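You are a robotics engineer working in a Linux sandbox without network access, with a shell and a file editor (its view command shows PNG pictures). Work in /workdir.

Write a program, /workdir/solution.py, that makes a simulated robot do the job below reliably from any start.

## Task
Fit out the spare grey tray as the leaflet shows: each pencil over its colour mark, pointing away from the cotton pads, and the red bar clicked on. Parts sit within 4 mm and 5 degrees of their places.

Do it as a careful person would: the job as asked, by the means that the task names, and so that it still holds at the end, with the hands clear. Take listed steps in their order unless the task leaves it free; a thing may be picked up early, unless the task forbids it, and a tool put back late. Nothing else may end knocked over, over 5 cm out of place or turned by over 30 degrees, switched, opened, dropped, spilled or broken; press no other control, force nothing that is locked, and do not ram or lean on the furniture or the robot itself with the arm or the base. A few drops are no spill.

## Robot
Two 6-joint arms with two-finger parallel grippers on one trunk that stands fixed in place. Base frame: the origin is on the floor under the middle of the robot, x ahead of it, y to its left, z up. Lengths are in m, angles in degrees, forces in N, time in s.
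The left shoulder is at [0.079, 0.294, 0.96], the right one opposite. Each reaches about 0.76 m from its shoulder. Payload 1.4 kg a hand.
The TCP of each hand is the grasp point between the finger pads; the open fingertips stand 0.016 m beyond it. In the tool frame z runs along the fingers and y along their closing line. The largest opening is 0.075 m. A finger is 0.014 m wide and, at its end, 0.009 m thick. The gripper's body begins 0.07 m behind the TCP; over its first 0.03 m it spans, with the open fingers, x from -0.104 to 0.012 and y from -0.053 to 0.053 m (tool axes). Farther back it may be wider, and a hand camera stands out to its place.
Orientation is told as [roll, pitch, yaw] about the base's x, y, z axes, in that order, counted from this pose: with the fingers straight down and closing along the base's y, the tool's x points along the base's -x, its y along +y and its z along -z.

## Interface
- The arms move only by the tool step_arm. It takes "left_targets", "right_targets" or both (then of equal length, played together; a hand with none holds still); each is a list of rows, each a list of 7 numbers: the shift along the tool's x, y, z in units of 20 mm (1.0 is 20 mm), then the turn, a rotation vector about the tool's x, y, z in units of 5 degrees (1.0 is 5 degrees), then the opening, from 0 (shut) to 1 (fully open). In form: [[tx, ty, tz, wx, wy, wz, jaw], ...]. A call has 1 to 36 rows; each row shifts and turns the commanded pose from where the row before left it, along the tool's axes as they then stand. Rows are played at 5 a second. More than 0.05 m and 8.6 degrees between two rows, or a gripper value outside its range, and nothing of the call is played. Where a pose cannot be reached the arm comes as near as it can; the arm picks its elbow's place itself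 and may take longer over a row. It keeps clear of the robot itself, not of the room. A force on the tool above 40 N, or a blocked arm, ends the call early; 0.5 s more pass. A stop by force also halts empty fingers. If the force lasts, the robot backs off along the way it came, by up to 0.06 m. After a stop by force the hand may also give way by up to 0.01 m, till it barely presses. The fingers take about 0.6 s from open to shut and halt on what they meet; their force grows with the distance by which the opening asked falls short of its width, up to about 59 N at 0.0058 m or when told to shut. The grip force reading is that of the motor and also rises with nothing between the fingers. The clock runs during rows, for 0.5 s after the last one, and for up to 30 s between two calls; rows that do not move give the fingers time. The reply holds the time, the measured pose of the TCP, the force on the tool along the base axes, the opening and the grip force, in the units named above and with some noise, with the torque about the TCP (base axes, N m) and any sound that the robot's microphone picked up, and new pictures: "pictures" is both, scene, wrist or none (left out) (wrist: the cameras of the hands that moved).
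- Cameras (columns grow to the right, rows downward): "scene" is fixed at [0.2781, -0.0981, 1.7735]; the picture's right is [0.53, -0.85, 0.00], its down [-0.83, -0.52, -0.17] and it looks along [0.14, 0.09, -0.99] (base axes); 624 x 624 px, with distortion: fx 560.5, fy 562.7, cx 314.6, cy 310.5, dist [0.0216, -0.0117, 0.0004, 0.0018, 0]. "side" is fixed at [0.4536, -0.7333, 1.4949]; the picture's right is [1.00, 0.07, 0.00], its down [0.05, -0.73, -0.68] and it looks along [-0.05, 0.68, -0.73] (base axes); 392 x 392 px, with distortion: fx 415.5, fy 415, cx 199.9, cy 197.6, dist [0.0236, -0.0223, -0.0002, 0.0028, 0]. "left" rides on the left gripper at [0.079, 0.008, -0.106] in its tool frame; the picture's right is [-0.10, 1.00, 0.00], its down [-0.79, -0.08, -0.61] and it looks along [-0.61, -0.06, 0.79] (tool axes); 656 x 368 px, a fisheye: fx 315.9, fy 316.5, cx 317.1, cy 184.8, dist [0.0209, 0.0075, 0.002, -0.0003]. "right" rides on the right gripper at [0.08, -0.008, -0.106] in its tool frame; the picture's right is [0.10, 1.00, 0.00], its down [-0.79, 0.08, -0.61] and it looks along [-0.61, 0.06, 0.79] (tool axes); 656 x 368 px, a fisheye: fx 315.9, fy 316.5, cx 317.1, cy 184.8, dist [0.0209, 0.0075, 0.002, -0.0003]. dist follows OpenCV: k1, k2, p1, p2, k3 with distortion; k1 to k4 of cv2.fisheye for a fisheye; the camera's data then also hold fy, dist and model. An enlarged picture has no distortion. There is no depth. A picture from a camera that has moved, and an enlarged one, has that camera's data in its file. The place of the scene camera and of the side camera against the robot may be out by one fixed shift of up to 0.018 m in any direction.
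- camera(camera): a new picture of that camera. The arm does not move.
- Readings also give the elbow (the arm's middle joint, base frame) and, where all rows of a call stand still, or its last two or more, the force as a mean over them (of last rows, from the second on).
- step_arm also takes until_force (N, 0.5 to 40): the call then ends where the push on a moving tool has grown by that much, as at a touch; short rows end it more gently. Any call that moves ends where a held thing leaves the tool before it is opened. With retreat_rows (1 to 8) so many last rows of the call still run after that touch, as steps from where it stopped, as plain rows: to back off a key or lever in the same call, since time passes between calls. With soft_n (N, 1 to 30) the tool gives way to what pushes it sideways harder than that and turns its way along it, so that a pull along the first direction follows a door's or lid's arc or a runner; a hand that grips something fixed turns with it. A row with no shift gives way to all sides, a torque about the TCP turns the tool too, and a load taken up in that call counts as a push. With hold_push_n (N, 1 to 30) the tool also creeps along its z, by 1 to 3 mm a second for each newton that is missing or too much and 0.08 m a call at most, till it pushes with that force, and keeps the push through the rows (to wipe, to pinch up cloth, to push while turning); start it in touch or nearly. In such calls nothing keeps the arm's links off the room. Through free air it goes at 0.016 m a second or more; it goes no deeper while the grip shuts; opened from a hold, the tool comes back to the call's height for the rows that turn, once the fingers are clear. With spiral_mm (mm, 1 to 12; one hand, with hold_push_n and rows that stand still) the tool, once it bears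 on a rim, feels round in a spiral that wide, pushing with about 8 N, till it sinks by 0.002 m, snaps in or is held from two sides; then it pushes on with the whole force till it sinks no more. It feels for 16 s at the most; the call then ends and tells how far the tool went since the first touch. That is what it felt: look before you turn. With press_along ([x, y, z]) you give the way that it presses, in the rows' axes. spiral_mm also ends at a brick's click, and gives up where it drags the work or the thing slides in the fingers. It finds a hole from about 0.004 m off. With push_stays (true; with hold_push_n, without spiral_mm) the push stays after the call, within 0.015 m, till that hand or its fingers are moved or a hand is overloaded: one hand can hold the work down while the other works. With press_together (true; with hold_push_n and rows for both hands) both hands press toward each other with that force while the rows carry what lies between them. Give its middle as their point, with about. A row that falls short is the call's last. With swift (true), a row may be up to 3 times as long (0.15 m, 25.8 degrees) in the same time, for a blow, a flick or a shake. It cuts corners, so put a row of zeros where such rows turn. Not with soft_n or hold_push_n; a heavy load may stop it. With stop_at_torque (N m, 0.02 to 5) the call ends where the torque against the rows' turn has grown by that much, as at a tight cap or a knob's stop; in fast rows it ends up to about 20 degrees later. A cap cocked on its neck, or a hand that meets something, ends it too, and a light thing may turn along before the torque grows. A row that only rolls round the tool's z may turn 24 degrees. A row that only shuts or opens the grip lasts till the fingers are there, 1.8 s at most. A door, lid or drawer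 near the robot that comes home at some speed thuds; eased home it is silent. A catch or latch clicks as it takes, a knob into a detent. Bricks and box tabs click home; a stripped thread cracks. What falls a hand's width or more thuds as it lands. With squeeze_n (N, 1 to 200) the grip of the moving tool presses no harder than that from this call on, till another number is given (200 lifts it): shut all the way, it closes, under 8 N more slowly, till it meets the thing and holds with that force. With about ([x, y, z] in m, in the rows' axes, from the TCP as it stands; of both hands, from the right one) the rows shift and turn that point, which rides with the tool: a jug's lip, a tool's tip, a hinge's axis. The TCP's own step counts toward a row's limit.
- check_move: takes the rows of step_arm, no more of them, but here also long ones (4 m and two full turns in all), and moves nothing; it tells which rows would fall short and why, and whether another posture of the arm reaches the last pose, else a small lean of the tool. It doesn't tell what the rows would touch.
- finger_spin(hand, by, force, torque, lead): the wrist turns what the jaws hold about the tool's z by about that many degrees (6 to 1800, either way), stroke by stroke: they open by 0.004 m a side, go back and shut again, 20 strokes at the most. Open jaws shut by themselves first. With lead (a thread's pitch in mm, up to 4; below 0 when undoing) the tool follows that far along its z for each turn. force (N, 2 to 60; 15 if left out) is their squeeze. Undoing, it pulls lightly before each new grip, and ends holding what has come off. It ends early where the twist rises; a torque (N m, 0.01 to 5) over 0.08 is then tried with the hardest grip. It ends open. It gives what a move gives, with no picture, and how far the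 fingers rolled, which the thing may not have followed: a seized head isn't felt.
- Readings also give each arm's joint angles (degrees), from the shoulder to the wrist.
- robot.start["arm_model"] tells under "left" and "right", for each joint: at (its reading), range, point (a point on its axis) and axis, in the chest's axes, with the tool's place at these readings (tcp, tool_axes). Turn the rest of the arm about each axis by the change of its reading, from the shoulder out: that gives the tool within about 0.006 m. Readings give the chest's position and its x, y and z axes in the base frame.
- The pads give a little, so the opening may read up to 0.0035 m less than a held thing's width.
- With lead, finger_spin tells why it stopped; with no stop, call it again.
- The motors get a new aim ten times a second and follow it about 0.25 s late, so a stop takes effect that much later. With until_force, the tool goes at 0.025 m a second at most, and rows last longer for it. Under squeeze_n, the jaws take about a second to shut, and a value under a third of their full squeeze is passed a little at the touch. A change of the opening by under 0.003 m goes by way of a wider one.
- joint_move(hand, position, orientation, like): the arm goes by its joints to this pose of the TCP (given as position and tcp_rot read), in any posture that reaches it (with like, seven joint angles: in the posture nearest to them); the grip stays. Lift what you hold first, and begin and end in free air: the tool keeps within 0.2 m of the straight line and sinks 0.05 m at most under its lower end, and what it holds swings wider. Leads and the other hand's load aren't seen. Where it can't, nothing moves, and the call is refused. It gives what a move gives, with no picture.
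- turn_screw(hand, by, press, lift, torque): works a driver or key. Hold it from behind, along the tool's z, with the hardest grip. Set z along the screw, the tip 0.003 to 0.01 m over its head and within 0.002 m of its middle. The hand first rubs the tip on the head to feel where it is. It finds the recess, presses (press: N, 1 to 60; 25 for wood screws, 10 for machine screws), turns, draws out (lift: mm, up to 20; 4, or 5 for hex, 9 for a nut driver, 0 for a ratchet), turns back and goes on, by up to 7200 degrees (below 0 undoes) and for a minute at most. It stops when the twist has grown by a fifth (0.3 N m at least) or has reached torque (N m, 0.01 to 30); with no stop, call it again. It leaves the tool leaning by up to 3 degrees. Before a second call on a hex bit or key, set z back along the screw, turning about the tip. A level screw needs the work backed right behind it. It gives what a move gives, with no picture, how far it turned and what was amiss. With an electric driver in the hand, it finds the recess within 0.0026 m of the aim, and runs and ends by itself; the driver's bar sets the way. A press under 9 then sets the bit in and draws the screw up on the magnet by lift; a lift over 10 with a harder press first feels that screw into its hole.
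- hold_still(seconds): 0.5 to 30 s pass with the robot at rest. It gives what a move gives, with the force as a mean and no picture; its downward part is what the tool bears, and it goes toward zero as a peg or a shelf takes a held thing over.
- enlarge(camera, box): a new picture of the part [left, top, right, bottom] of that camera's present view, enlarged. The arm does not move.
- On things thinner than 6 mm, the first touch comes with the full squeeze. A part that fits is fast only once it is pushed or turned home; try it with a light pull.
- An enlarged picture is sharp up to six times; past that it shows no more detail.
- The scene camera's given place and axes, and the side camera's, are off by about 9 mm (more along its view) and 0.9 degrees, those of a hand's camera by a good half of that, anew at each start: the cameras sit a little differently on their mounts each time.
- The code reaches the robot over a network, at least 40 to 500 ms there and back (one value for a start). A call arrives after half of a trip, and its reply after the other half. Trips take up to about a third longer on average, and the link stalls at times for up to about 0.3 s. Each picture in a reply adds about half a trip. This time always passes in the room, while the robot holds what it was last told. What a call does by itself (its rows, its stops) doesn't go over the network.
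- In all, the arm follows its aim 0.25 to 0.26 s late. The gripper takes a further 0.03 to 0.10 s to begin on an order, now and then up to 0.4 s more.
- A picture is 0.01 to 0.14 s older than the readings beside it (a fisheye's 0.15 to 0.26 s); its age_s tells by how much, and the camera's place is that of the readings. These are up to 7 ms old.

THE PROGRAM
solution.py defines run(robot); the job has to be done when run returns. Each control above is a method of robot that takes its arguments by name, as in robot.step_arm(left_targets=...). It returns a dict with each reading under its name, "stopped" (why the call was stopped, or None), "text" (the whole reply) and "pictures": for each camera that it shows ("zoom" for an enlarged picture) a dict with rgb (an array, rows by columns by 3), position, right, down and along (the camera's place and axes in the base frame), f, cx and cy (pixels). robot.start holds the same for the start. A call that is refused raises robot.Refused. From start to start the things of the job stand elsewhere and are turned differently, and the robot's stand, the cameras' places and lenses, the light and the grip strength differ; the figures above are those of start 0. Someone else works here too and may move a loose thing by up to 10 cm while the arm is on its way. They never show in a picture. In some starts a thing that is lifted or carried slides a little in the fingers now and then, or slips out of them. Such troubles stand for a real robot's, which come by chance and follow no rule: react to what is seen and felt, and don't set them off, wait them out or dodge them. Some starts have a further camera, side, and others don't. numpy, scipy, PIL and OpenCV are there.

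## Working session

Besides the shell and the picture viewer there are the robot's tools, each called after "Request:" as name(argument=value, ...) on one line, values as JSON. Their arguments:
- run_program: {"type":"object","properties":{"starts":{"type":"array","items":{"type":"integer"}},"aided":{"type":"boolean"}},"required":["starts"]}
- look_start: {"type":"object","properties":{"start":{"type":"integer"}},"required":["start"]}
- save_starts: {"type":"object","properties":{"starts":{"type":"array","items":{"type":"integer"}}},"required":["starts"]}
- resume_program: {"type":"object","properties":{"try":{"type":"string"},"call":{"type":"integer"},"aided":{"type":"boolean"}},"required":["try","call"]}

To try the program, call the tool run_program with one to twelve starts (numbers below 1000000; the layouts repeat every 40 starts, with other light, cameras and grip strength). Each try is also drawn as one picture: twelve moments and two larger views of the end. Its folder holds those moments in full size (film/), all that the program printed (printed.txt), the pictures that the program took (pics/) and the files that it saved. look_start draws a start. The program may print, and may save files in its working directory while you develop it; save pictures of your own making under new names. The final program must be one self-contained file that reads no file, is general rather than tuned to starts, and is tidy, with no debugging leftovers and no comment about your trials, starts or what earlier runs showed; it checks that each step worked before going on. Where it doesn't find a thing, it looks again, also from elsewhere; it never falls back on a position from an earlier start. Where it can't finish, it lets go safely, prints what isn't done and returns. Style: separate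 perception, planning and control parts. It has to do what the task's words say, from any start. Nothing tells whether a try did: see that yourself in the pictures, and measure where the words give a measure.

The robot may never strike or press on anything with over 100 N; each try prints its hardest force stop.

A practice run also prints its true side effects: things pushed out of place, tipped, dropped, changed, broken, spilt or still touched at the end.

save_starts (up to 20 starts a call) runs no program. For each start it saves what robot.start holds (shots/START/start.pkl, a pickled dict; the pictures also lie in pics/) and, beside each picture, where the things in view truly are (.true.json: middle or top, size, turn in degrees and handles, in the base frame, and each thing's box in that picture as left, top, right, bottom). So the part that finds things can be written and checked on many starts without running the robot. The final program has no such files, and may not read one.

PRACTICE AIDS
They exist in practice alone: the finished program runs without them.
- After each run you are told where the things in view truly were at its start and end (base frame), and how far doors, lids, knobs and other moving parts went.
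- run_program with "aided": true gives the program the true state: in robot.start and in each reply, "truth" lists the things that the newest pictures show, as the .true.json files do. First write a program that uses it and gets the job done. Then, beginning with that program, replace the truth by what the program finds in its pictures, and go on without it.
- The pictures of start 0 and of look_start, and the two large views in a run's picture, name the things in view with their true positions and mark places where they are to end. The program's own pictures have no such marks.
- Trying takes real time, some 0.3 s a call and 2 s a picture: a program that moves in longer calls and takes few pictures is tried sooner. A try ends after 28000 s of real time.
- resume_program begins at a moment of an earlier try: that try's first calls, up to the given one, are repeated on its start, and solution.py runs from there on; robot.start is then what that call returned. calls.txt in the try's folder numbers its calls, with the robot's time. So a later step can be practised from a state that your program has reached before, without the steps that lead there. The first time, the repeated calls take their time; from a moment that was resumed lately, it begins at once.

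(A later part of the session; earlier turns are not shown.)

```bash
cd /workdir && cat src/45_plan.py
```

```text
# ======================================================================
# Planning: grasps, ways to let go, and routes
#
# Each choice has a cost: nothing for an upright hand with room to spare, infinity if it cannot be.
# ======================================================================

Grasp = namedtuple("Grasp", "hand hold width cost face")
Pick = namedtuple("Pick", "cost grasp tool opening")
Drag = namedtuple("Drag", "cost grasp tool shifts end")
Put = namedtuple("Put", "cost place opening final")
Handover = namedtuple("Handover", "cost place grasp")
HOVER, DIP = 38.0, 7.0
LAST_RESORT = 25.0


def cheapest(options, refine, tries=14):
    """The best refined option, where `refine` can only add to an option's cost; None if none holds."""
    best = None
    for option in sorted(options, key=lambda o: o[0]):
        if option[0] >= (best.cost if best else np.inf) or tries == 0:
            break
        refined = refine(*option)
        if refined and refined.cost < np.inf:
            tries -= 1
            best = refined if best is None or refined.cost < best.cost else best
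    return best


def chest_room(model, tool, points):
    """How far some points in a tool's frame stay from the chest."""
    if carry(model.in_base(tool), points[::5])[:, 0].min() > CHEST_FRONT + 80:
        return np.inf
    return clearance(CHEST, carry(model.as_read(tool), points)).min()


def margins(model, tool, points):
    """How far an arm stays from its joints' limits, its hand from the chest, and its elbow from straight."""
    joints = model.kinematics.solve(model.in_base(tool)) - model.state[2]
    slack = model.kinematics.slack(joints)
    return slack, chest_room(model, tool, points) if slack >= 0 else np.inf, joints[2]


def off_chest(model, tool, points, room):
    """A tool's pose, moved ahead until some points in its frame have room before the chest."""
    return shift(*max(0.0, room - chest_room(model, tool, points)) * model.base[:3, 0]) @ tool


def effort(model, tool, opening, rise=HOVER):
    """The cost for an arm to hold its tool at a pose and straight above it."""
    worst, points = np.full(3, np.inf), np.vstack(hand_points(math.ceil(opening)))
    for height in {rise, 0.0}:
        worst = np.minimum(worst, margins(model, shift(z=height) @ tool, points))
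        if worst[0] < 0.8 or worst[1] < 10:
            return np.inf
    marginal = worst[0] < 2.5 or worst[1] < 17
    return ((np.maximum([10, 40, 58] - worst, 0) / [5, 12, 16]) ** 2).sum() + LAST_RESORT * marginal


def crowding(obstacles, tool, opening):
    """The cost of a hand's nearness to things."""
    fingers, body = hand_points(math.ceil(opening))
    room = np.r_[clearance(obstacles, carry(tool, fingers)), (clearance(obstacles, carry(tool, body)) - 5) / 3]
    if room.min() < 0.3:
        return np.inf
    return 3 * (np.maximum(1 - np.sort(room)[:12] / 3, 0) ** 2).mean() + max(1 - room.min() / 6, 0) ** 2


def pointing(spot, yaw, lean, distance):
    """The pose of a tool that points at a spot from a distance, leaning away from its camera's side."""
    return shift(*spot) @ turn(Z_AXIS, yaw) @ turn(Y_AXIS, -lean) @ DOWN @ shift(z=-distance)


def vantage(model, spot, yaws, distance, slant):
    """A pose from which a hand's camera sees a spot, leaning by `slant` along one of `yaws` if it can."""
    options = [((swing / 30) ** 2 + ((lean - slant) / 20) ** 2 + (more / 40) ** 2,
                pointing(spot, yaw + swing, lean, distance + more))
               for yaw in yaws for swing in (0, -25, 25, -55, 55, -90, 90)
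               for lean in (-15, 0, 10, 25, 40) for more in (0, 50, 110)]

    def refine(cost, tool):
        over_chest = max(CHEST_FRONT + 20 - model.in_base(tool @ model.mount)[0, 3], 0)
        return Put(cost + (over_chest / 15) ** 2 + effort(model, tool, 50, 0.0), tool, None, False)

    best = cheapest(options, refine)
    return best and best.place


def backed_off(tool, distance):
    """A tool's pose, drawn back upward in the plane between its fingers."""
    return shift(*distance * unit(Z_AXIS - tool[2, 1] * tool[:3, 1])) @ tool


def outlook(model, tool, part):
    """The pose from which a hand has its last look at a part that it is to grip at a pose.

    Over a pencil it stands toward its camera's side, which brings the nearer end well into the picture.
    """
    poses = [backed_off(tool, 22) @ shift(x, 0, -24) for x in ((20, 10, 0) if part.kind == "pencil" else (0,))]
    return next((t for t in poses if effort(model, t, 50, 0.0) < LAST_RESORT), backed_off(tool, HOVER))


def dipped(part, place, hold, inset, height, tilt):
    """The tool's pose that tilts a wall over its place, with the nearer end's corner lowest.

    That corner is `inset` from where it is to end, and at `height`.
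    """
    end = 1.0 if carry(hold, (0, 0, FINGERTIP))[0] > 0 else -1.0
    corner = (end * part.half[0], 0, -part.half[2])
    return place @ shift(-end * inset, 0, height - FLOOR_Z) @ pivot(corner, Y_AXIS, end * tilt) @ hold


def route(model, target, points, obstacles):
    """True poses that take a hand, whose shape with its load is `points`, clear of things to a pose."""
    def raised(t, height):
        return off_chest(model, shift(z=max(0.0, height - carry(t, points)[:, 2].min())) @ t, points, min(height, 30))

    start, ways = model.tool(), []
    for height in (-100, 45, 80, 120, 170, 230):
        top, end = raised(start, height), raised(target, height)
        first, last = model.joints_for(top), model.joints_for(end)
        count = int(max(np.abs(last - first).max() / 6.5, gap(top, end)[0] / 32, gap(top, end)[1] / 7)) + 1
        crossing = [raised(model.tool_at(q), height) for q in np.linspace(first, last, count + 1)[1:]]
        rising, sinking = between(start, top, 25, 7), between(end, target, 25, 7)
        room = min(clearance(obstacles, carry(t, points)).min() for t in [top] + crossing)
        slack, chest, _ = np.min([margins(model, t, points) for t in rising + crossing + sinking], 0)
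        ways.append((min(room - 9 - min(count, 6), chest - 20, slack * 5), rising + crossing + sinking))
        if ways[-1][0] > 0:
            break
    return max(ways, key=lambda way: way[0])[1]


class Planner:
    """Ways to bring one part to its place: straight, by way of a free spot, or from hand to hand."""

    LEANS = (-30, -20, -10, 0, 10, 20, 28, 36, 46)
    ROLLS, SKEWS = (0, 7, 13, 21, 30, 38, 46), (15, -15, 30, -30, 45, -45)
    STOPOVER, DRAG, HANDOVER = 5.0, 7.0, 8.0

    def __init__(self, world, models, part):
        self.world, self.models, self.part = world, models, part
        self.obstacles = world.obstacles(part)

    @property
    def top(self):
        """The face of the part that is up where it lies."""
        return max((turn(X_AXIS, a) for a in (0, 90, 180, 270)), key=lambda f: (self.part.pose @ f)[2, 2])

    def grasps(self, face):
        """Grasps by either hand that come down the z of `face` and close along its y."""
        part, points = self.part, carry(inverse(face), self.part.points)
        half = points[:, 0].max()
        for offset in (15.0 if part.kind == "pencil" else PITCH) * np.arange(-4, 5):
            if abs(offset) > half - 10:
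                continue
            slab = points[np.abs(points[:, 0] - offset) < 6.9]
            top = slab[:, 2].max()
            across = slab[slab[:, 2] > top - part.bite, 1]
            for end, lean in itertools.product((0, 180), self.LEANS):
                corner = np.clip(lean / 5, -4.3, 4.3) * (-1 if end else 1) * (part.kind != "pencil")
                tip = (offset + corner, (across.min() + across.max()) / 2,
                       top - part.bite + 4 * abs(math.sin(math.radians(lean))))
                hold = face @ pointing(tip, end, lean, FINGERTIP)
                x, _, z = carry(inverse(hold) @ face, (half if end else -half, 0, 0))
                unseen = min(max(10 - heading((z + 106, 79 - x)), 0) / 4, 1.7) ** 2
                cost = (lean / 20) ** 2 + 2.5 * (offset / half) ** 2 + unseen
                yield from (Grasp(hand, hold, np.ptp(across), cost, face) for hand in self.models)

    def swung(self, grasp, roll, skew):
        """The part's pose once fingers have shut on it that are rolled round its length, and askew to it."""
        centre = carry(grasp.hold, (0, 0, FINGERTIP - 4))
        rolled = pivot(centre * (self.part.kind != "pencil"), grasp.face[:3, 0], roll)
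        return self.part.pose @ pivot(centre, grasp.face[:3, 2], skew) @ rolled

    def free_to_turn(self, grasp, skew):
        """Tells whether the part meets nothing while fingers that are askew to it turn it their way."""
        rooms = [clearance(self.obstacles, carry(shift(z=1.5) @ self.swung(grasp, 0, angle), self.part.points)).min()
                 for angle in np.linspace(0, skew, 4)]
        return min(rooms) > min(rooms[0], 0) - 1

    def swings(self, grasp, skews):
        """The rolls and skews, each with a cost, in which an arm reaches a grasp where the part lies."""
        part = self.part
        ease, steepest = {"pencil": (25, 46), "block": (11, 30)}.get(part.kind, (14, 38))
        in_tray = np.all(np.abs(part.pose[:2, 3]) < TRAY_HALF)
        spare = np.abs(grasp.face[:3, 0]) @ part.half - abs(grasp.face[:3, 0] @ carry(grasp.hold, (0, 0, FINGERTIP)))
        for skew in skews:
            if skew and grasp.width / 2 * abs(math.tan(math.radians(skew))) >= spare - 5:
                continue
            for size in (size for size in self.ROLLS if size <= (21 if skew else steepest)):
                efforts = {roll: effort(self.models[grasp.hand], self.swung(grasp, roll, skew) @ grasp.hold,
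                                        grasp.width + 12, 12.0) for roll in {size, -size}}
                yield from ((cost + (roll / ease) ** 2 + abs(skew) / 10, roll, skew)
                            for roll, cost in efforts.items() if cost < np.inf)
                if min(efforts.values()) < 0.3 and not in_tray:
                    break

    def roomy_pick(self, cost, grasp, roll, skew):
        """A pick with its depth and its opening fitted to what lies around; None if there is no room."""
        part, picks = self.part, []
        span = (grasp.width + 14 * abs(math.sin(math.radians(skew)))) / math.cos(math.radians(skew))
        span += 8 * abs(math.sin(math.radians(roll))) * (part.kind != "pencil")
        if span > FULL_OPENING - 6 or skew and not self.free_to_turn(grasp, skew):
            return None
        itself = placed(part.solids, part.pose)
        most = part.bite - (5.6 if part.kind == "pencil" else 4.3) + 3 * abs(grasp.hold[:3, 2] @ grasp.face[:3, 0])
        if part.kind != "pencil":
            most += min(0.0, 1.5 - grasp.width / 2 * abs(math.tan(math.radians(roll))))
        for rise in np.linspace(0, most, int(most / 1.3) + 2) if most > 0 else [most]:
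            shallow = abs(rise) / part.bite + 6 * (rise / part.bite) ** 2
            lifted = grasp._replace(hold=shift(*rise * grasp.face[:3, 2]) @ grasp.hold, cost=grasp.cost + shallow)
            tool = self.swung(grasp, roll, skew) @ lifted.hold
            shut = crowding(self.obstacles, tool, grasp.width)
            for spare, tight in ((16, 0.0), (10, 0.6), (6, 2.0)) if shut < np.inf else ():
                opening = min(span + spare, FULL_OPENING)
                crowded = max(shut, crowding(self.obstacles + itself, tool, opening))
                picks.append(Pick(cost + shallow + tight + crowded, lifted, tool, opening))
                if crowded < shut + 0.3:
                    break
            if picks and shut < 0.4 and picks[-1].cost < np.inf:
                break
        return min(picks, key=lambda p: p.cost, default=None)

    def tilts(self):
        """Turns, with their costs, out of which the part falls into its place: a roll, or one end up."""
        part = self.part
        if part.kind == "pencil":
            return [((roll / 25) ** 2, turn(X_AXIS, roll)) for roll in (0, 14, -14, 26, -26)]
        raised = [(1.5 + angle / 20, pivot(part.half * (end, 0, -1), Y_AXIS, end * angle))
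                  for end in (-1, 1) for angle in (15, 20, 26) if part.kind == "block"]
        skid = 0.85 if part.material == "pads" else 0.25
        raised = [(cost, shift(-skid * tilt[0, 3]) @ tilt) for cost, tilt in raised]
        return [(0.0, np.eye(4))] + [(cost, tilt) for cost, tilt in raised
                                     if clearance(self.obstacles, carry(part.goal @ tilt, part.points)).min() > 1]

    def seats(self, grasp):
        """Poses at the part's place in which a grasp may let go of it, with their costs."""
        part, model = self.part, self.models[grasp.hand]
        for twin, (awkward, tilt) in itertools.product(part.twins, self.tilts):
            seat = part.goal @ tilt @ twin
            if (seat @ grasp.hold)[2, 2] < -0.65 and abs(grasp.hold[0, 1]) < 0.5:
                cost = awkward + effort(model, seat @ grasp.hold, grasp.width + 7)
                tip = carry(twin @ grasp.hold, (0, 0, FINGERTIP))
                if part.kind == "bar":
                    cost += (tip[0] / 14) ** 2
                if part.kind == "wall" and cost < np.inf:
                    cost = max(cost, effort(model, dipped(part, seat, grasp.hold, 3, RIM_Z, DIP), grasp.width, 0.0))
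                    cost += (max(tip[2] - part.half[2] + 9, 0) / 2) ** 2
                if cost < np.inf:
                    yield cost, seat

    def ending(self, grasp):
        """How a grasp best lets go of the part at its place, or just over it; None if it cannot."""
        opening = grasp.width + (4.0 if self.part.kind == "pencil" else 7.0)
        if self.part.kind == "pencil":
            offsets = [(0.4 * abs(aside) + 0.15 * lift, shift(aside, 0, lift))
                       for aside in (0, 2, -2) for lift in (0, 2.5, 5, 8, 11, 15)]
        else:
            lifts = (0, 2.5, 5, 8, 12, 17) if self.part.kind == "block" else (0, 1.5, 3, 5)
            offsets = [(0.6 * lift, shift(z=lift)) for lift in lifts]
        options = [(cost + more, offset @ seat) for cost, seat in self.seats(grasp) for more, offset in offsets]
        return cheapest(options, lambda cost, place: Put(
            cost + crowding(self.obstacles, place @ grasp.hold, opening), place, opening, True), 5)

    def finishers(self):
        """Good grasps for the last leg, of each hand and from each end, with the cost of that leg."""
        groups = {}
        for grasp in self.grasps(np.eye(4)):
            cost = grasp.cost + min((cost for cost, _ in self.seats(grasp)), default=np.inf)
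            key = grasp.hand, grasp.hold[0, 0] > 0, np.sign(round(carry(grasp.hold, (0, 0, FINGERTIP))[0] / 40))
            groups.setdefault(key, []).append((cost, grasp))
        best = [option for options in groups.values() for option in sorted(options, key=lambda o: o[0])[:2]]
        endings = [(grasp, self.ending(grasp)) for cost, grasp in best if cost < np.inf]
        return [grasp._replace(cost=grasp.cost + ending.cost) for grasp, ending in endings if ending]

    def free_spots(self):
        """Level poses on the board, with their costs, at which there is room for the part."""
        part, cell = self.part, 4.0
        taken = np.ones((int(np.ptp(BOARD_X) / cell) + 2, int(np.ptp(BOARD_Y) / cell) + 2), np.uint8)
        taken[1:-1, 1:-1] = 0
        corner = np.array([BOARD_X[0], BOARD_Y[0]]) - cell / 2
        for solid in self.world.solids(part):
            if solid.corners[:, 2].max() > 1:
                cells = np.int32((solid.corners[:, :2] - corner) / cell + 0.5)
                cv2.fillConvexPoly(taken, cv2.convexHull(cells[:, ::-1].copy()), 1)
        room = ndimage.distance_transform_edt(1 - taken) * cell
        outline = np.array(list(itertools.product(np.linspace(-1, 1, 13), (-1, 1), (0,)))) * part.half
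        spots = []
        for x, y, yaw in itertools.product(range(*BOARD_X, 25), range(*BOARD_Y, 25), range(0, 360, 30)):
            spot = shift(x, y) @ turn(Z_AXIS, yaw)
            least = ndimage.map_coordinates(room, ((carry(spot, outline)[:, :2] - corner) / cell).T, order=0).min()
            if least > 10:
                spots.append(((max(30 - least, 0) / 15) ** 2, spot))
        return spots[::len(spots) // 400 + 1]

    def laid_out(self, face):
        """The part's poses on the free spots when the z of `face` points up, with their costs."""
        lie = shift(z=-carry(inverse(face), self.part.points)[:, 2].min()) @ inverse(face)
        return [(cost, spot @ lie) for cost, spot in self.free_spots]

    def stopovers(self):
        """Free spots from which some finisher reaches the part, with the cost of all that follows."""
        last_legs = sorted(self.finishers, key=lambda grasp: grasp.cost)
        options = []
        for cost, spot in self.laid_out(np.eye(4)):
            best = np.inf
            for grasp in last_legs:
                if grasp.cost < best:
                    best = min(best, grasp.cost + effort(self.models[grasp.hand], spot @ grasp.hold, grasp.width + 12))
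            options.append((self.STOPOVER + cost + best, spot))
        return options

    def set_down(self, grasp, options):
        """The best of some spots for a grasp to leave the part on; None if it reaches none."""
        def refine(cost, spot):
            tool, opening = spot @ grasp.hold, grasp.width + 8
            cost += effort(self.models[grasp.hand], tool, opening) if tool[2, 2] < -0.65 else np.inf
            if cost < np.inf:
                lifted = shift(z=max(0.0, 1.0 - carry(tool, hand_points(math.ceil(opening))[0])[:, 2].min()))
                return Put(cost + crowding(self.obstacles, lifted @ tool, opening), lifted @ spot, opening, False)
            return None
        return cheapest(options, refine, 6)

    def aside(self, grasp):
        """Where a grasp lays the part down when it cannot go on: on a free spot, else right below."""
        face = min((turn(X_AXIS, a) for a in (0, 90, 180, 270)), key=lambda f: f[:3, 2] @ grasp.hold[:3, 2])
        here = self.models[grasp.hand].tool() @ inverse(grasp.hold)
        options = [(cost + gap(here, spot)[0] / 200, spot) for cost, spot in self.laid_out(face)]
        below = Put(0.0, self.world.resting(self.part, levelled(here)), grasp.width + 8, False)
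        return self.set_down(grasp, options) or below

    def meeting(self, cost, giver, taker):
        """Where two hands best meet to pass the part between their grasps; None if they cannot."""
        fingers, body = hand_points(math.ceil(taker.width + 24))
        others = placed(sum(hand_solids(giver.width + 12), []), giver.hold)
        room = min(clearance(others, carry(taker.hold, points)).min() - margin
                   for points, margin in ((fingers, 4), (body, 7)))
        if room < 0:
            return None
        down = giver.hold[:3, 2] + taker.hold[:3, 2]
        roll = math.degrees(math.atan2(-down[1], -down[2]) if np.hypot(*down[1:]) > 0.3 else math.pi / 2)
        options = []
        for yaw, more in itertools.product(range(0, 360, 20), (0, -20, 20, 180)):
            rotation = turn(Z_AXIS, yaw) @ turn(X_AXIS, roll + more)
            ways = [(self.models[g.hand].in_base(rotation @ g.hold)[1:3, 2] * (1 if g.hand == "right" else -1, -1))
                    for g in (giver, taker)]
            if np.all(np.array(ways) > (0.3, -0.15)):
                options += [(cost + (max(8 - room, 0) / 8) ** 2 + (wrap(more, 180) / 30) ** 2 + abs(y) / 200,
                             shift(*carry(self.models[giver.hand].base, (x, y, BOARD_HEIGHT + 95))) @ rotation)
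                            for x, y in itertools.product((350, 410), (0, -90, 90))]

        def refine(cost, place):
            tools = [(self.models[g.hand], place @ g.hold @ shift(z=back)) for g in (giver, taker) for back in (0, -45)]
            for model, tool in tools:
                cost += effort(model, tool, 40, 0.0) / 2 if cost < np.inf else 0
            if cost < np.inf:
                cost += sum(crowding(self.obstacles, tool, FULL_OPENING) for _, tool in tools)
            return Handover(cost, place, taker)
        return cheapest(options, refine, 4)

    def onward(self, grasp, keep=None):
        """What best follows once a grasp holds the part: a Put or a Handover; None if nothing can.

        The free spot of `keep`, to which the hand is already on its way, is kept if it will do.
        """
        part = self.part
        if isinstance(keep, Put) and not keep.final:
            return self.set_down(grasp, [(0.0, keep.place)]) or self.onward(grasp)
        ways = [self.ending(grasp)]
        if ways[0] is None or (ways[0].cost > self.STOPOVER and keep is None):
            if abs(grasp.hold[1, 2]) < 0.7 and any((twin @ grasp.hold)[2, 2] < -0.65 for twin in part.twins):
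                ways.append(self.set_down(grasp, self.stopovers))
            else:
                options = [(self.HANDOVER + taker.cost, grasp, taker._replace(hold=twin @ taker.hold))
                           for taker in self.finishers for twin in part.twins if taker.hand != grasp.hand]
                ways.append(cheapest(options, self.meeting, 3))
        return min((way for way in ways if way), key=lambda way: way.cost, default=None)

    def bias(self, grasp, keep):
        """A cost for grasps unlike `keep`, for which the hand is already on its way, and for those tried before."""
        alike = [other and other.hand == grasp.hand and max(gap(other.hold, grasp.hold)) < 9
                 for other in [keep] + self.part.tried]
        return 2.0 * (keep is not None and not alike[0]) + 2.5 * sum(alike[1:])

    def pick(self, keep=None):
        """The pick that begins the best whole way; None if there is none."""
        def refine(_, cost, *approach):
            pick = self.roomy_pick(cost, *approach)
            onward = pick and pick.cost < np.inf and self.onward(pick.grasp)
            return pick._replace(cost=pick.cost + onward.cost) if onward else None

        part, picks = self.part, []
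        faces = [self.top, self.top @ turn(Z_AXIS, 90)] if 2 * part.half[0] < FULL_OPENING - 10 else [self.top]
        detour = self.STOPOVER if part.pose[2, 2] > 0.7 else self.HANDOVER
        for skews in ((0,), self.SKEWS):
            options = []
            for grasp in itertools.chain(*map(self.grasps, faces)):
                swings, own = list(self.swings(grasp, skews)), grasp.cost + self.bias(grasp, keep)
                rest = min([detour] + [cost for cost, _ in self.seats(grasp)]) if swings else 0
                options += [(own + cost + rest, own + cost, grasp, *swing) for cost, *swing in swings]
            picks += filter(None, [cheapest(options, refine, 30 if part.kind == "block" else 8)])
            if part.seated or picks and picks[0].cost < detour + 2:
                break
        return min(picks, key=lambda pick: pick.cost, default=None)

    def slides(self):
        """For each hand, the shifts by which the part slides past all things to where that hand is at ease."""
        part, step = self.part, 10
        size = 2 * np.abs(self.top[:3, :3].T) @ part.half - (6, 6, 3)
        outline = carry(levelled(part.pose) @ self.top, wire(block(size, UNKNOWN), step))
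        ranges = [range(min(int((low - along.min()) / step), 0), max(int((high - along.max()) / step), 0) + 1)
                  for (low, high), along in zip((DRAG_X, DRAG_Y), outline.T)]
        shifts = step * np.array(sorted(itertools.product(*ranges, [0]), key=np.linalg.norm), float)[:2500]
        points = (shifts[:, None] + outline).reshape(-1, 3)
        rooms = np.array([clearance([solid], points).reshape(len(shifts), -1).min(1)
                          for solid in self.world.solids(part) if solid.corners[:, 2].max() > outline[:, 2].min()])
        rooms = rooms[rooms[:, 0] > 0]
        free = np.all(rooms >= np.minimum(rooms[:, :1], 10) - 1, axis=0)
        shifts, tight = shifts[free], (np.maximum(26 - rooms.min(0)[free], 0) / 8) ** 2
        steps = KDTree(shifts).sparse_distance_matrix(KDTree(shifts), 1.5 * step).multiply(1 + tight / 2)
        lengths, before = dijkstra(steps.tocsr(), indices=0, return_predecessors=True)
        for hand, model in self.models.items():
            spots = carry(inverse(model.base), part.pose[:3, 3] + shifts)
            reach = np.hypot(*(spots - model.kinematics.points[0])[:, :2].T)
            faults = np.maximum([(reach - 440) / 55, (260 - spots[:, 0]) / 18], 0)
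            way = [np.argmin((faults ** 2).sum(0) + tight + lengths / 100)]
            while way[0]:
                way.insert(0, before[way[0]])
            if len(way) > 2:
                yield hand, shifts[way]

    def presses(self, hand):
        """Ways for a hand to set the lowest point of its shut fingertips on the middle of the part."""
        middle = self.top[:3, 2] * self.part.half
        for tilt, yaw, spin in itertools.product((0, 12, 22, 32, 40, 46), range(0, 360, 30), range(0, 360, 45)):
            hold = self.top @ pointing((0, 0, 0), yaw, tilt, FINGERTIP) @ turn(Z_AXIS, spin)
            lowest = carry(hold, (*np.sign(np.round(-self.top[:3, 2] @ hold[:3, :2], 3)) * (6.5, 3), FINGERTIP))
            if tilt or not spin:
                yield Grasp(hand, shift(*middle - lowest) @ hold, 0.0, (tilt / 30) ** 2, self.top)

    def drag(self, keep=None):
        """The best way to draw the part, under the shut fingertips, to where it can be picked; else None."""
        part, options = self.part, []
        _, width, height = np.abs(self.top[:3, :3].T) @ part.half
        for hand, shifts in self.slides() if height < 0.7 * width else ():
            for grasp in self.presses(hand):
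                cost = grasp.cost + self.bias(grasp, keep) + len(shifts) / 20
                options.append((cost + effort(self.models[hand], part.pose @ grasp.hold, 30), cost, grasp, shifts))

        def refine(least, cost, grasp, shifts):
            tools = [shift(*step) @ part.pose @ grasp.hold for step in shifts[::-3]] + [part.pose @ grasp.hold]
            cost += max(effort(self.models[grasp.hand], tool, 0) + crowding(self.obstacles, tool, 0) for tool in tools)
            end = self.world.resting(part, shift(*shifts[-1]) @ levelled(part.pose))
            return Drag(max(cost, least), grasp, tools[-1], shifts, end)

        return cheapest(options, refine, 8)

    def plan(self, keep=None):
        """How to begin: with a Pick, or with a Drag if that makes the whole way better; None if neither can be."""
        part = self.part
        if keep and not keep.width:
            return self.drag(keep) or self.pick(keep)
        pick = self.pick(keep)
        drags = sum(not grasp.width for grasp in part.tried)
        cost = pick.cost + 2 * (len(part.tried) - drags) if pick else np.inf
        drag = self.drag() if cost > self.DRAG + 3 + drags else None
        if drag:
            lying, part.pose = part.pose, drag.end
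            later, part.pose = self.pick(), lying
            if later and self.DRAG + drags + drag.cost + later.cost < cost:
                return drag
        return pick
```

```bash
cd /workdir && cat src/60_job.py
```

```text
# ======================================================================
# Control: the job
# ======================================================================


class GiveUp(Exception):
    """The job cannot be finished."""


class Scout:
    """Moves the cameras to where they show what has to be known."""

    SWEEP = ((170, -220, 0), (200, 0, 0), (170, 220, 0), (0, 220, 0), (0, 0, 0), (0, -240, 0))

    def __init__(self, lookout, crew, world):
        self.lookout, self.crew, self.world = lookout, crew, world

    def look(self, arm, without=None):
        """A look from where a hand is, and is to go on from."""
        view = self.lookout.look(arm, self.crew.beside(arm), without)
        if view.at_odds:
            self.take_bearings(arm)
            raise Setback("the board does not show where it should")
        return view

    def take_bearings(self, arm):
        """Looks at the board from higher up. Tells whether it shows where it was believed to be."""
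        arm.model.loosen()
        for swing in (40, -40, 0) if len(self.crew.at_work()) == 1 else ():
            self.aim(arm, (40, 0, 0), [swing], 190)
            believed = arm.pose
            if self.lookout.look(arm, [], None).fixed:
                return gap(believed, arm.pose)[0] < 5
        return False

    def aim(self, arm, spot, swings, distance, slant=10):
        """Points a hand at a spot, turned by one of `swings` from the arm's line of reach, as far as it can."""
        reach = heading(np.asarray(spot) - carry(arm.model.base, arm.kinematics.points[0]))
        target = vantage(arm.model, spot, [reach + swing for swing in swings], distance, slant)
        if target is not None:
            with contextlib.suppress(OutOfReach):
                self.crew.travel(arm, target)

    def look_from(self, arm, spot, swings, distance, without=None, slant=10):
        self.aim(arm, spot, swings, distance, slant)
        view = self.lookout.look(arm, self.crew.beside(arm), without)
        if view.at_odds and not self.take_bearings(arm):
            raise Setback("the board does not show where it should")
        return view

    def first_survey(self):
        for arm in self.crew.at_work():
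            arm.anchor()
            self.crew.swing_aside(arm)
        surveys = (self.lookout.survey(camera) for camera in self.lookout.cameras)
        survey = next((survey for survey in surveys if survey), None)
        if survey is None:
            raise Setback("the board does not show")
        self.lookout.locate(survey, self.world.parts)
        for model in self.crew.models.values():
            model.begin(self.lookout.board)

    def calibrate(self, hand):
        """Finds the camera's seat on a hand, and the arm's errors, from a few looks at the tray."""
        arm = self.crew.call_up(hand)
        model, views = arm.model, []
        for y, swing, distance in ((60, 45, 160), (-60, -50, 110), (0, 0, 130), (60, 50, 100), (0, 0, 80)):
            views.append(self.look_from(arm, (10, y, 0), [swing], distance))
            if model.mount is model.lens:
                mount = fit_mount(views, model.lens, arm.opening)
                model.mount = model.mount if mount is None else mount
        mount = fit_mount(views, model.lens, arm.opening)
        if mount is None or sum(view.fixed for view in views) < 2:
            raise Setback("its pictures do not match the board and the fingers")
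        model.mount = mount

    def study(self, part):
        """Looks from two sides at a part that may lie anyhow. Tells whether it is found."""
        arm, spot = self.crew.call_up(self.side_of(part.pose[:3, 3])), part.pose[:3, 3]
        views = [self.look_from(arm, spot, [swing], 110, part, slant=20) for swing in (-45, 45)]
        found = any(self.lookout.track(view, part) for view in reversed(views))
        if found:
            self.lookout.pin_down(views, part)
        return found

    def side_of(self, spot):
        return "left" if carry(self.lookout.board, spot)[1] > 0 else "right"

    def search(self, part):
        """Looks for a part with the fixed cameras, and then with the hands' cameras all over the board."""
        self.crew.call_up()
        for camera in self.lookout.cameras:
            survey = self.lookout.survey(camera)
            if survey:
                self.lookout.locate(survey, [part])
            if part.pose is not None and self.study(part):
                return
            self.crew.call_up()
        for spot in self.SWEEP:
            part.pose = None
            view = self.look_from(self.crew.call_up(self.side_of(spot)), spot, [0], 150)
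            if self.lookout.track(view, part) and self.study(part):
                return
        part.pose = None
        raise Setback("it is nowhere to be seen")

    def inspect(self, part, view=None):
        """Takes note of how a part sits in its place. Unless a view leaves no doubt, it looks from the side."""
        arm, block = self.crew.nearest(), part.kind == "block"
        along = heading(part.goal[:3, 0]) - heading(part.goal[:3, 3] - arm.model.stand[:3, 3])
        sightings = [s for s in [view and self.lookout.in_place(view, part)] if s and s.likely]
        settled = sightings and not block and sightings[0].clear and part.sits(sightings[0].pose, 0.6)
        wanted = 2 if block else len(sightings) + (not settled)
        for swing, distance in ((90, 90), (40, 110), (150, 100)):
            if len(sightings) < wanted:
                view = self.look_from(arm, part.goal[:3, 3], [along - swing, along + swing], distance, part,
                                      slant=25 if block else 10)
                sightings += [s for s in [self.lookout.in_place(view, part, *sightings[-1:])] if s.likely]
        part.seen_at(sightings[-1].pose if sightings else None)

    def review(self):
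        """Looks over all that has been laid loose into the tray, and more closely where it seems to have moved."""
        for kind, y in (("pencil", PENCIL_Y), ("block", DIVIDER_Y + 45)):
            view = self.look_from(self.crew.nearest(), (0, y, RIM_Z), [0], 110)
            for part in self.world.parts:
                if part.fitted and part.kind == kind:
                    sighting = self.lookout.in_place(view, part)
                    if not (sighting.likely and part.sits(sighting.pose)):
                        self.inspect(part)


class Fitter:
    """Picks parts up and brings them to their places."""

    def __init__(self, scout):
        self.scout, self.lookout, self.crew, self.world = scout, scout.lookout, scout.crew, scout.world

    def planner(self, part):
        return Planner(self.world, self.crew.models, part)

    def fit(self, part):
        """Brings a part to its place. One that is nearly there, and cannot be taken again, is left."""
        for _ in range(6):
            if part.pose is None:
                self.scout.search(part)
            if part.kind == "bar" and part.tried and self.crew.latched:
                part.seen_at(part.goal)
            elif part.kind != "bar" and part.sits(part.pose, 3):
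                self.scout.inspect(part)
            if part.fitted:
                return
            plan = self.planner(part).plan()
            if part.sits(part.pose, 3) and (len(part.tried) > 6 or plan is None):
                part.left = True
                return
            arm, plan = self.approach(part, plan)
            part.tried.append(plan.grasp)
            if isinstance(plan, Drag):
                self.draw(arm, part, plan)
            else:
                self.take(arm, part, plan)
                self.deliver(arm)
            if part.fitted:
                return
        raise Setback("it has only been moved about")

    def approach(self, part, plan):
        """Brings a hand before a part until its own look bears the plan out. Tells the arm, and the plan by then."""
        studied = False
        for _ in range(5):
            if plan is None:
                part.pose = None
                raise Setback("no hand can take it where it lies")
            arm = self.crew.call_up(plan.grasp.hand)
            part.tried.append(plan.grasp)
            self.crew.travel(arm, outlook(arm.model, plan.tool, part))
            view = self.scout.look(arm, part)
            part.tried.pop()
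            if not self.lookout.track(view, part) and not studied:
                studied = self.scout.study(part)
                if not studied:
                    part.pose = None
                    raise Setback("it is not where it was")
            plan = self.planner(part).plan(plan.grasp)
            if plan and plan.grasp.hand == arm.hand:
                if max(gap(arm.pose, outlook(arm.model, plan.tool, part))) < 18:
                    return arm, plan
        raise Setback("it does not keep still")

    def take(self, arm, part, pick):
        part.pose, part.seated = None, False
        self.crew.forget_sounds()
        arm.set_jaw(pick.opening)
        arm.move([backed_off(pick.tool, 16)])
        self.grip(arm, part, pick.grasp, pick.tool)
        arm.creep(shift(z=8) @ arm.pose)
        arm.move([off_chest(arm.model, shift(z=HOVER - 8) @ arm.pose, arm.points(), 20)])

    def draw(self, arm, part, drag):
        """Presses the shut fingertips on a part and draws it along."""
        lying, part.pose, part.seated = levelled(part.pose), None, False
        arm.set_jaw(0, squeeze_n=12)
        arm.move([shift(z=12) @ drag.tool])
        arm.creep(drag.tool)
        come = arm.press(4, [*drag.shifts[2:-1:2], drag.shifts[-1]])
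        arm.creep(shift(z=12) @ arm.pose)
        part.pose = self.world.resting(part, shift(*come) @ lying)
        arm.move([off_chest(arm.model, shift(z=HOVER) @ arm.pose, arm.points(), 20)])
        arm.open_wide()

    def grip(self, arm, part, grasp, tool):
        """Moves open fingers round a part, down onto the ground if it is that low, and shuts them on it."""
        arm.creep(tool)
        arm.settle(tool, 1.5)
        if gap(arm.pose, tool)[0] > 4:
            raise Setback("the fingers have met something")
        grounds = [solid for solid in self.world.solids(part) if solid.material in GROUNDS]
        if clearance(grounds, carry(tool, hand_points(math.ceil(grasp.width))[0])).min() < 2:
            arm.creep(shift(z=-4) @ tool)
        arm.set_jaw(0, squeeze_n=12 if part.material == "pads" else 25)
        if not max(grasp.width - 6, 0.8) < arm.opening < grasp.width + (7 if part.kind == "bar" else 4):
            raise Setback("the fingers have not shut on it")
        offset = step_of(inverse(tool) @ arm.pose)
        arm.part, arm.grasp = part, grasp._replace(hold=grasp.hold @ nudge(offset * [1, 0, 1, 0, 1, 0]),
                                                   width=max(grasp.width, arm.opening))

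    def check_hold(self, arm):
        """Takes note of how the hand's camera now shows the part in the hand."""
        view = self.scout.look(arm)
        hold = self.lookout.in_hand(view, arm) if arm.opening > 0.8 else None
        if hold is None:
            raise Setback("it does not show in the hand")
        arm.grasp = arm.grasp._replace(hold=hold)

    def deliver(self, arm):
        """Brings a held part to its place, or to a free spot from which it can be taken better."""
        part = arm.part
        way = self.planner(part).onward(arm.grasp)
        for _ in range(5):
            if way is None:
                raise Setback("it cannot be brought to its place as it is held")
            if isinstance(way, Handover):
                arm = self.hand_over(arm, way)
            else:
                self.crew.travel(arm, shift(z=HOVER) @ way.place @ arm.grasp.hold)
                self.check_hold(arm)
            way = self.planner(part).onward(arm.grasp, way)
            if isinstance(way, Put) and max(gap(arm.part_pose, shift(z=HOVER) @ way.place)) < 14:
                break
        else:
            raise Setback("it does not keep still in the hand")
        settings = {"wall": self.slot_in, "pencil": self.lay, "block": self.nest, "bar": self.click_on}
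        (settings[part.kind] if way.final else self.lower)(arm, way.place)
        self.let_go(arm, way)
        if way.final and part.kind == "bar":
            if not arm.latched:
                raise Setback("it has come off again")
            part.seen_at(part.goal)
        elif way.final:
            self.scout.inspect(part, None if part.kind == "wall" else self.scout.look(arm, part))
            if not part.fitted:
                raise Setback("it does not sit in its place")

    def hand_over(self, giver, meeting):
        """Passes a part to the other hand, and tells which arm that is."""
        part, grasp = giver.part, meeting.grasp
        taker = self.crew.arms[grasp.hand]
        self.crew.travel(giver, meeting.place @ giver.grasp.hold)
        self.check_hold(giver)
        taker.set_jaw(grasp.width + 24)
        where = giver.part_pose
        self.crew.travel(taker, where @ grasp.hold @ shift(z=-75))
        for back in (65, 35):
            taker.move([where @ grasp.hold @ shift(z=-back)])
            where = self.lookout.offered(self.scout.look(taker), giver, where)
            if where is None:
                raise Setback("the other hand does not see it")
        taker.move([where @ grasp.hold @ shift(z=-16)])
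        self.grip(taker, part, grasp, where @ grasp.hold)
        giver.set_jaw(giver.grasp.width + 12)
        giver.part = None
        giver.move([giver.pose @ shift(z=-55)], 6)
        giver.open_wide()
        self.crew.park(giver)
        return taker

    @staticmethod
    def lower(arm, place):
        tool = place @ arm.grasp.hold
        arm.move([shift(z=12) @ tool])
        arm.settle(shift(z=12) @ tool, 1.8)
        if arm.creep(tool) < 5:
            arm.settle(tool, 1.5)

    def lay(self, arm, place):
        """Brings a pencil over its notches, and corrects its place along them by a last look."""
        self.lower(arm, place)
        self.check_hold(arm)
        arm.settle(place @ arm.grasp.hold, (1.8, 0.9, 2.0))

    def nest(self, arm, place):
        """Lowers a block between the ribs of its pocket, a little aside each time that it catches on one."""
        axes = np.abs(arm.part.goal[:3, :3])
        for aside in (0, 0, 1.5, -1.5):
            aim = place @ shift(y=aside)
            arm.move([shift(z=10) @ aim @ arm.grasp.hold], 6)
            self.check_hold(arm)
            arm.settle(shift(z=10) @ aim @ arm.grasp.hold, axes @ (1.5, 0.9, 2.0))
            if arm.creep(shift(z=-1.5) @ aim @ arm.grasp.hold) < 3.6:
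                arm.settle(shift(z=0.5) @ aim @ arm.grasp.hold, axes @ (1.3, 4.0, 3.5))
                return
        raise Setback("it does not go down into its pocket")

    def slot_in(self, arm, place):
        """Dips one end of a wall into the tray, slides that end home, and lets the other follow."""
        part = arm.part
        depth, insets = (21.0, (1.8, 4.0, 0.0, 2.5)) if part.material == "divider" else (24.5, (6.0, 8.0, 4.0))

        def at(inset, height, tilt):
            return dipped(part, place, arm.grasp.hold, inset, height, tilt)

        for inset in insets:
            arm.move([at(inset, RIM_Z + 6, DIP)], 8)
            self.check_hold(arm)
            arm.settle(at(inset, RIM_Z + 6, DIP), 1.3)
            if (arm.creep(at(inset, depth, DIP)) < 4.5
                    and arm.creep(at(-3, depth, DIP), at(-3, depth - 1, 0), at(-1, 15, 0)) < 4.5
                    and arm.creep(at(0, FLOOR_Z - 1.5, 0)) < 5.5):
                return
            self.lift(arm, RIM_Z + 8)
        raise Setback("it does not go down its slots")

    def click_on(self, arm, place):
        """Sets the bar's legs over the rim and presses it down, a little aside each time that it does not snap.

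        The fingers open before the joints ease, so that they do not pull it off again.
        """
        for force, x, y in ((20, 0, 0), (27, 0, 0), (24, 2.5, 0), (24, -2.5, 0), (24, 0, 1.5), (24, 0, -1.5)):
            self.lower(arm, shift(x, y, 2) @ place)
            arm.press(force)
            if arm.latched:
                arm.set_jaw(arm.grasp.width + 7, ease=False)
                return
            self.lift(arm, RIM_Z + 12)
            self.check_hold(arm)
        raise Setback("it does not click on")

    @staticmethod
    def lift(arm, height):
        """Raises a hand until it and its load are above a height."""
        rise = height - carry(arm.pose, arm.points())[:, 2].min()
        if rise > 0:
            arm.move([shift(z=rise) @ arm.pose], 5, learn=False)

    def let_go(self, arm, put):
        part, where = arm.part, arm.part_pose
        arm.set_jaw(put.opening)
        fast = put.final and part.kind in ("wall", "bar")
        part.pose, arm.part = part.upright(where if fast else self.world.resting(part, levelled(where))), None
        arm.creep(backed_off(arm.pose, 12))
        arm.move([off_chest(arm.model, shift(z=HOVER) @ arm.pose, arm.points(), 20)])
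        arm.open_wide()

    def free_hands(self):
        """After a setback: lays down what a hand still holds, and leaves the hands open and clear."""
        for arm in sorted(self.crew.at_work(), key=lambda arm: arm.part is not None):
            if arm.part and (arm.opening < max(arm.grasp.width - 6, 0.8) or arm.part.kind == "bar" and arm.latched):
                arm.part = None
            if arm.part:
                self.crew.call_up(arm.hand)
                self.lift(arm, RIM_Z + 35)
                put = self.planner(arm.part).aside(arm.grasp)
                self.crew.travel(arm, shift(z=RIM_Z + 35) @ put.place @ arm.grasp.hold)
                self.lower(arm, put.place)
                self.let_go(arm, put)
            elif not arm.idle:
                arm.set_jaw(max(arm.jaw, arm.opening + 5), ease=not arm.latched)
                arm.creep(backed_off(arm.pose, 12))
                self.lift(arm, RIM_Z + 15)
                arm.open_wide()


class Job:
    """The leaflet's steps in their order, each checked and begun anew where it has not worked."""

    def __init__(self, robot):
        self.troubles = (Setback, robot.Refused)
        self.world = World()
        self.crew = Crew(robot, self.world)
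        self.scout = Scout(Lookout(robot, self.world), self.crew, self.world)
        self.fitter = Fitter(self.scout)

    def persist(self, name, step, attempts):
        for attempt in range(attempts):
            try:
                if attempt:
                    self.fitter.free_hands()
                return step()
            except self.troubles as trouble:
                print(f"{name}: {trouble}")
        raise GiveUp(name)

    def do(self):
        self.persist("first survey", self.scout.first_survey, 3)
        for hand in self.crew.arms:
            self.persist(f"{hand} camera", functools.partial(self.scout.calibrate, hand), 3)
        self.persist("red bar", self.close, 6)
        self.persist("review", self.scout.review, 3)

    def close(self):
        """Clicks the bar on, once all else is seen to be in its place."""
        *contents, bar = self.world.parts
        if bar.tried and bar.pose is None:
            self.scout.search(bar)
        self.complete(contents)
        self.fitter.fit(bar)

    def complete(self, parts):
        """Fits those of some parts that are not in their places, until a review finds them all there."""
        for _ in range(3):
            for part in parts:
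                if not (part.fitted or part.left):
                    self.persist(part.name, functools.partial(self.fitter.fit, part), 6)
            self.persist("review", self.scout.review, 3)
            if all(part.fitted or part.left for part in parts):
                return
        raise GiveUp("parts do not stay in their places")

    def withdraw(self):
        self.fitter.free_hands()
        self.crew.call_up()


def run(robot):
    job = Job(robot)
    try:
        job.do()
    except GiveUp as step:
        print(f"Given up at: {step}")
    try:
        job.persist("withdrawing", job.withdraw, 3)
    except GiveUp:
        print("Not done: the hands are not clear")
    missing = [part.name for part in job.world.parts if not part.fitted]
    print("Not done: " + ", ".join(missing) if missing else "The tray is fitted out.")
```

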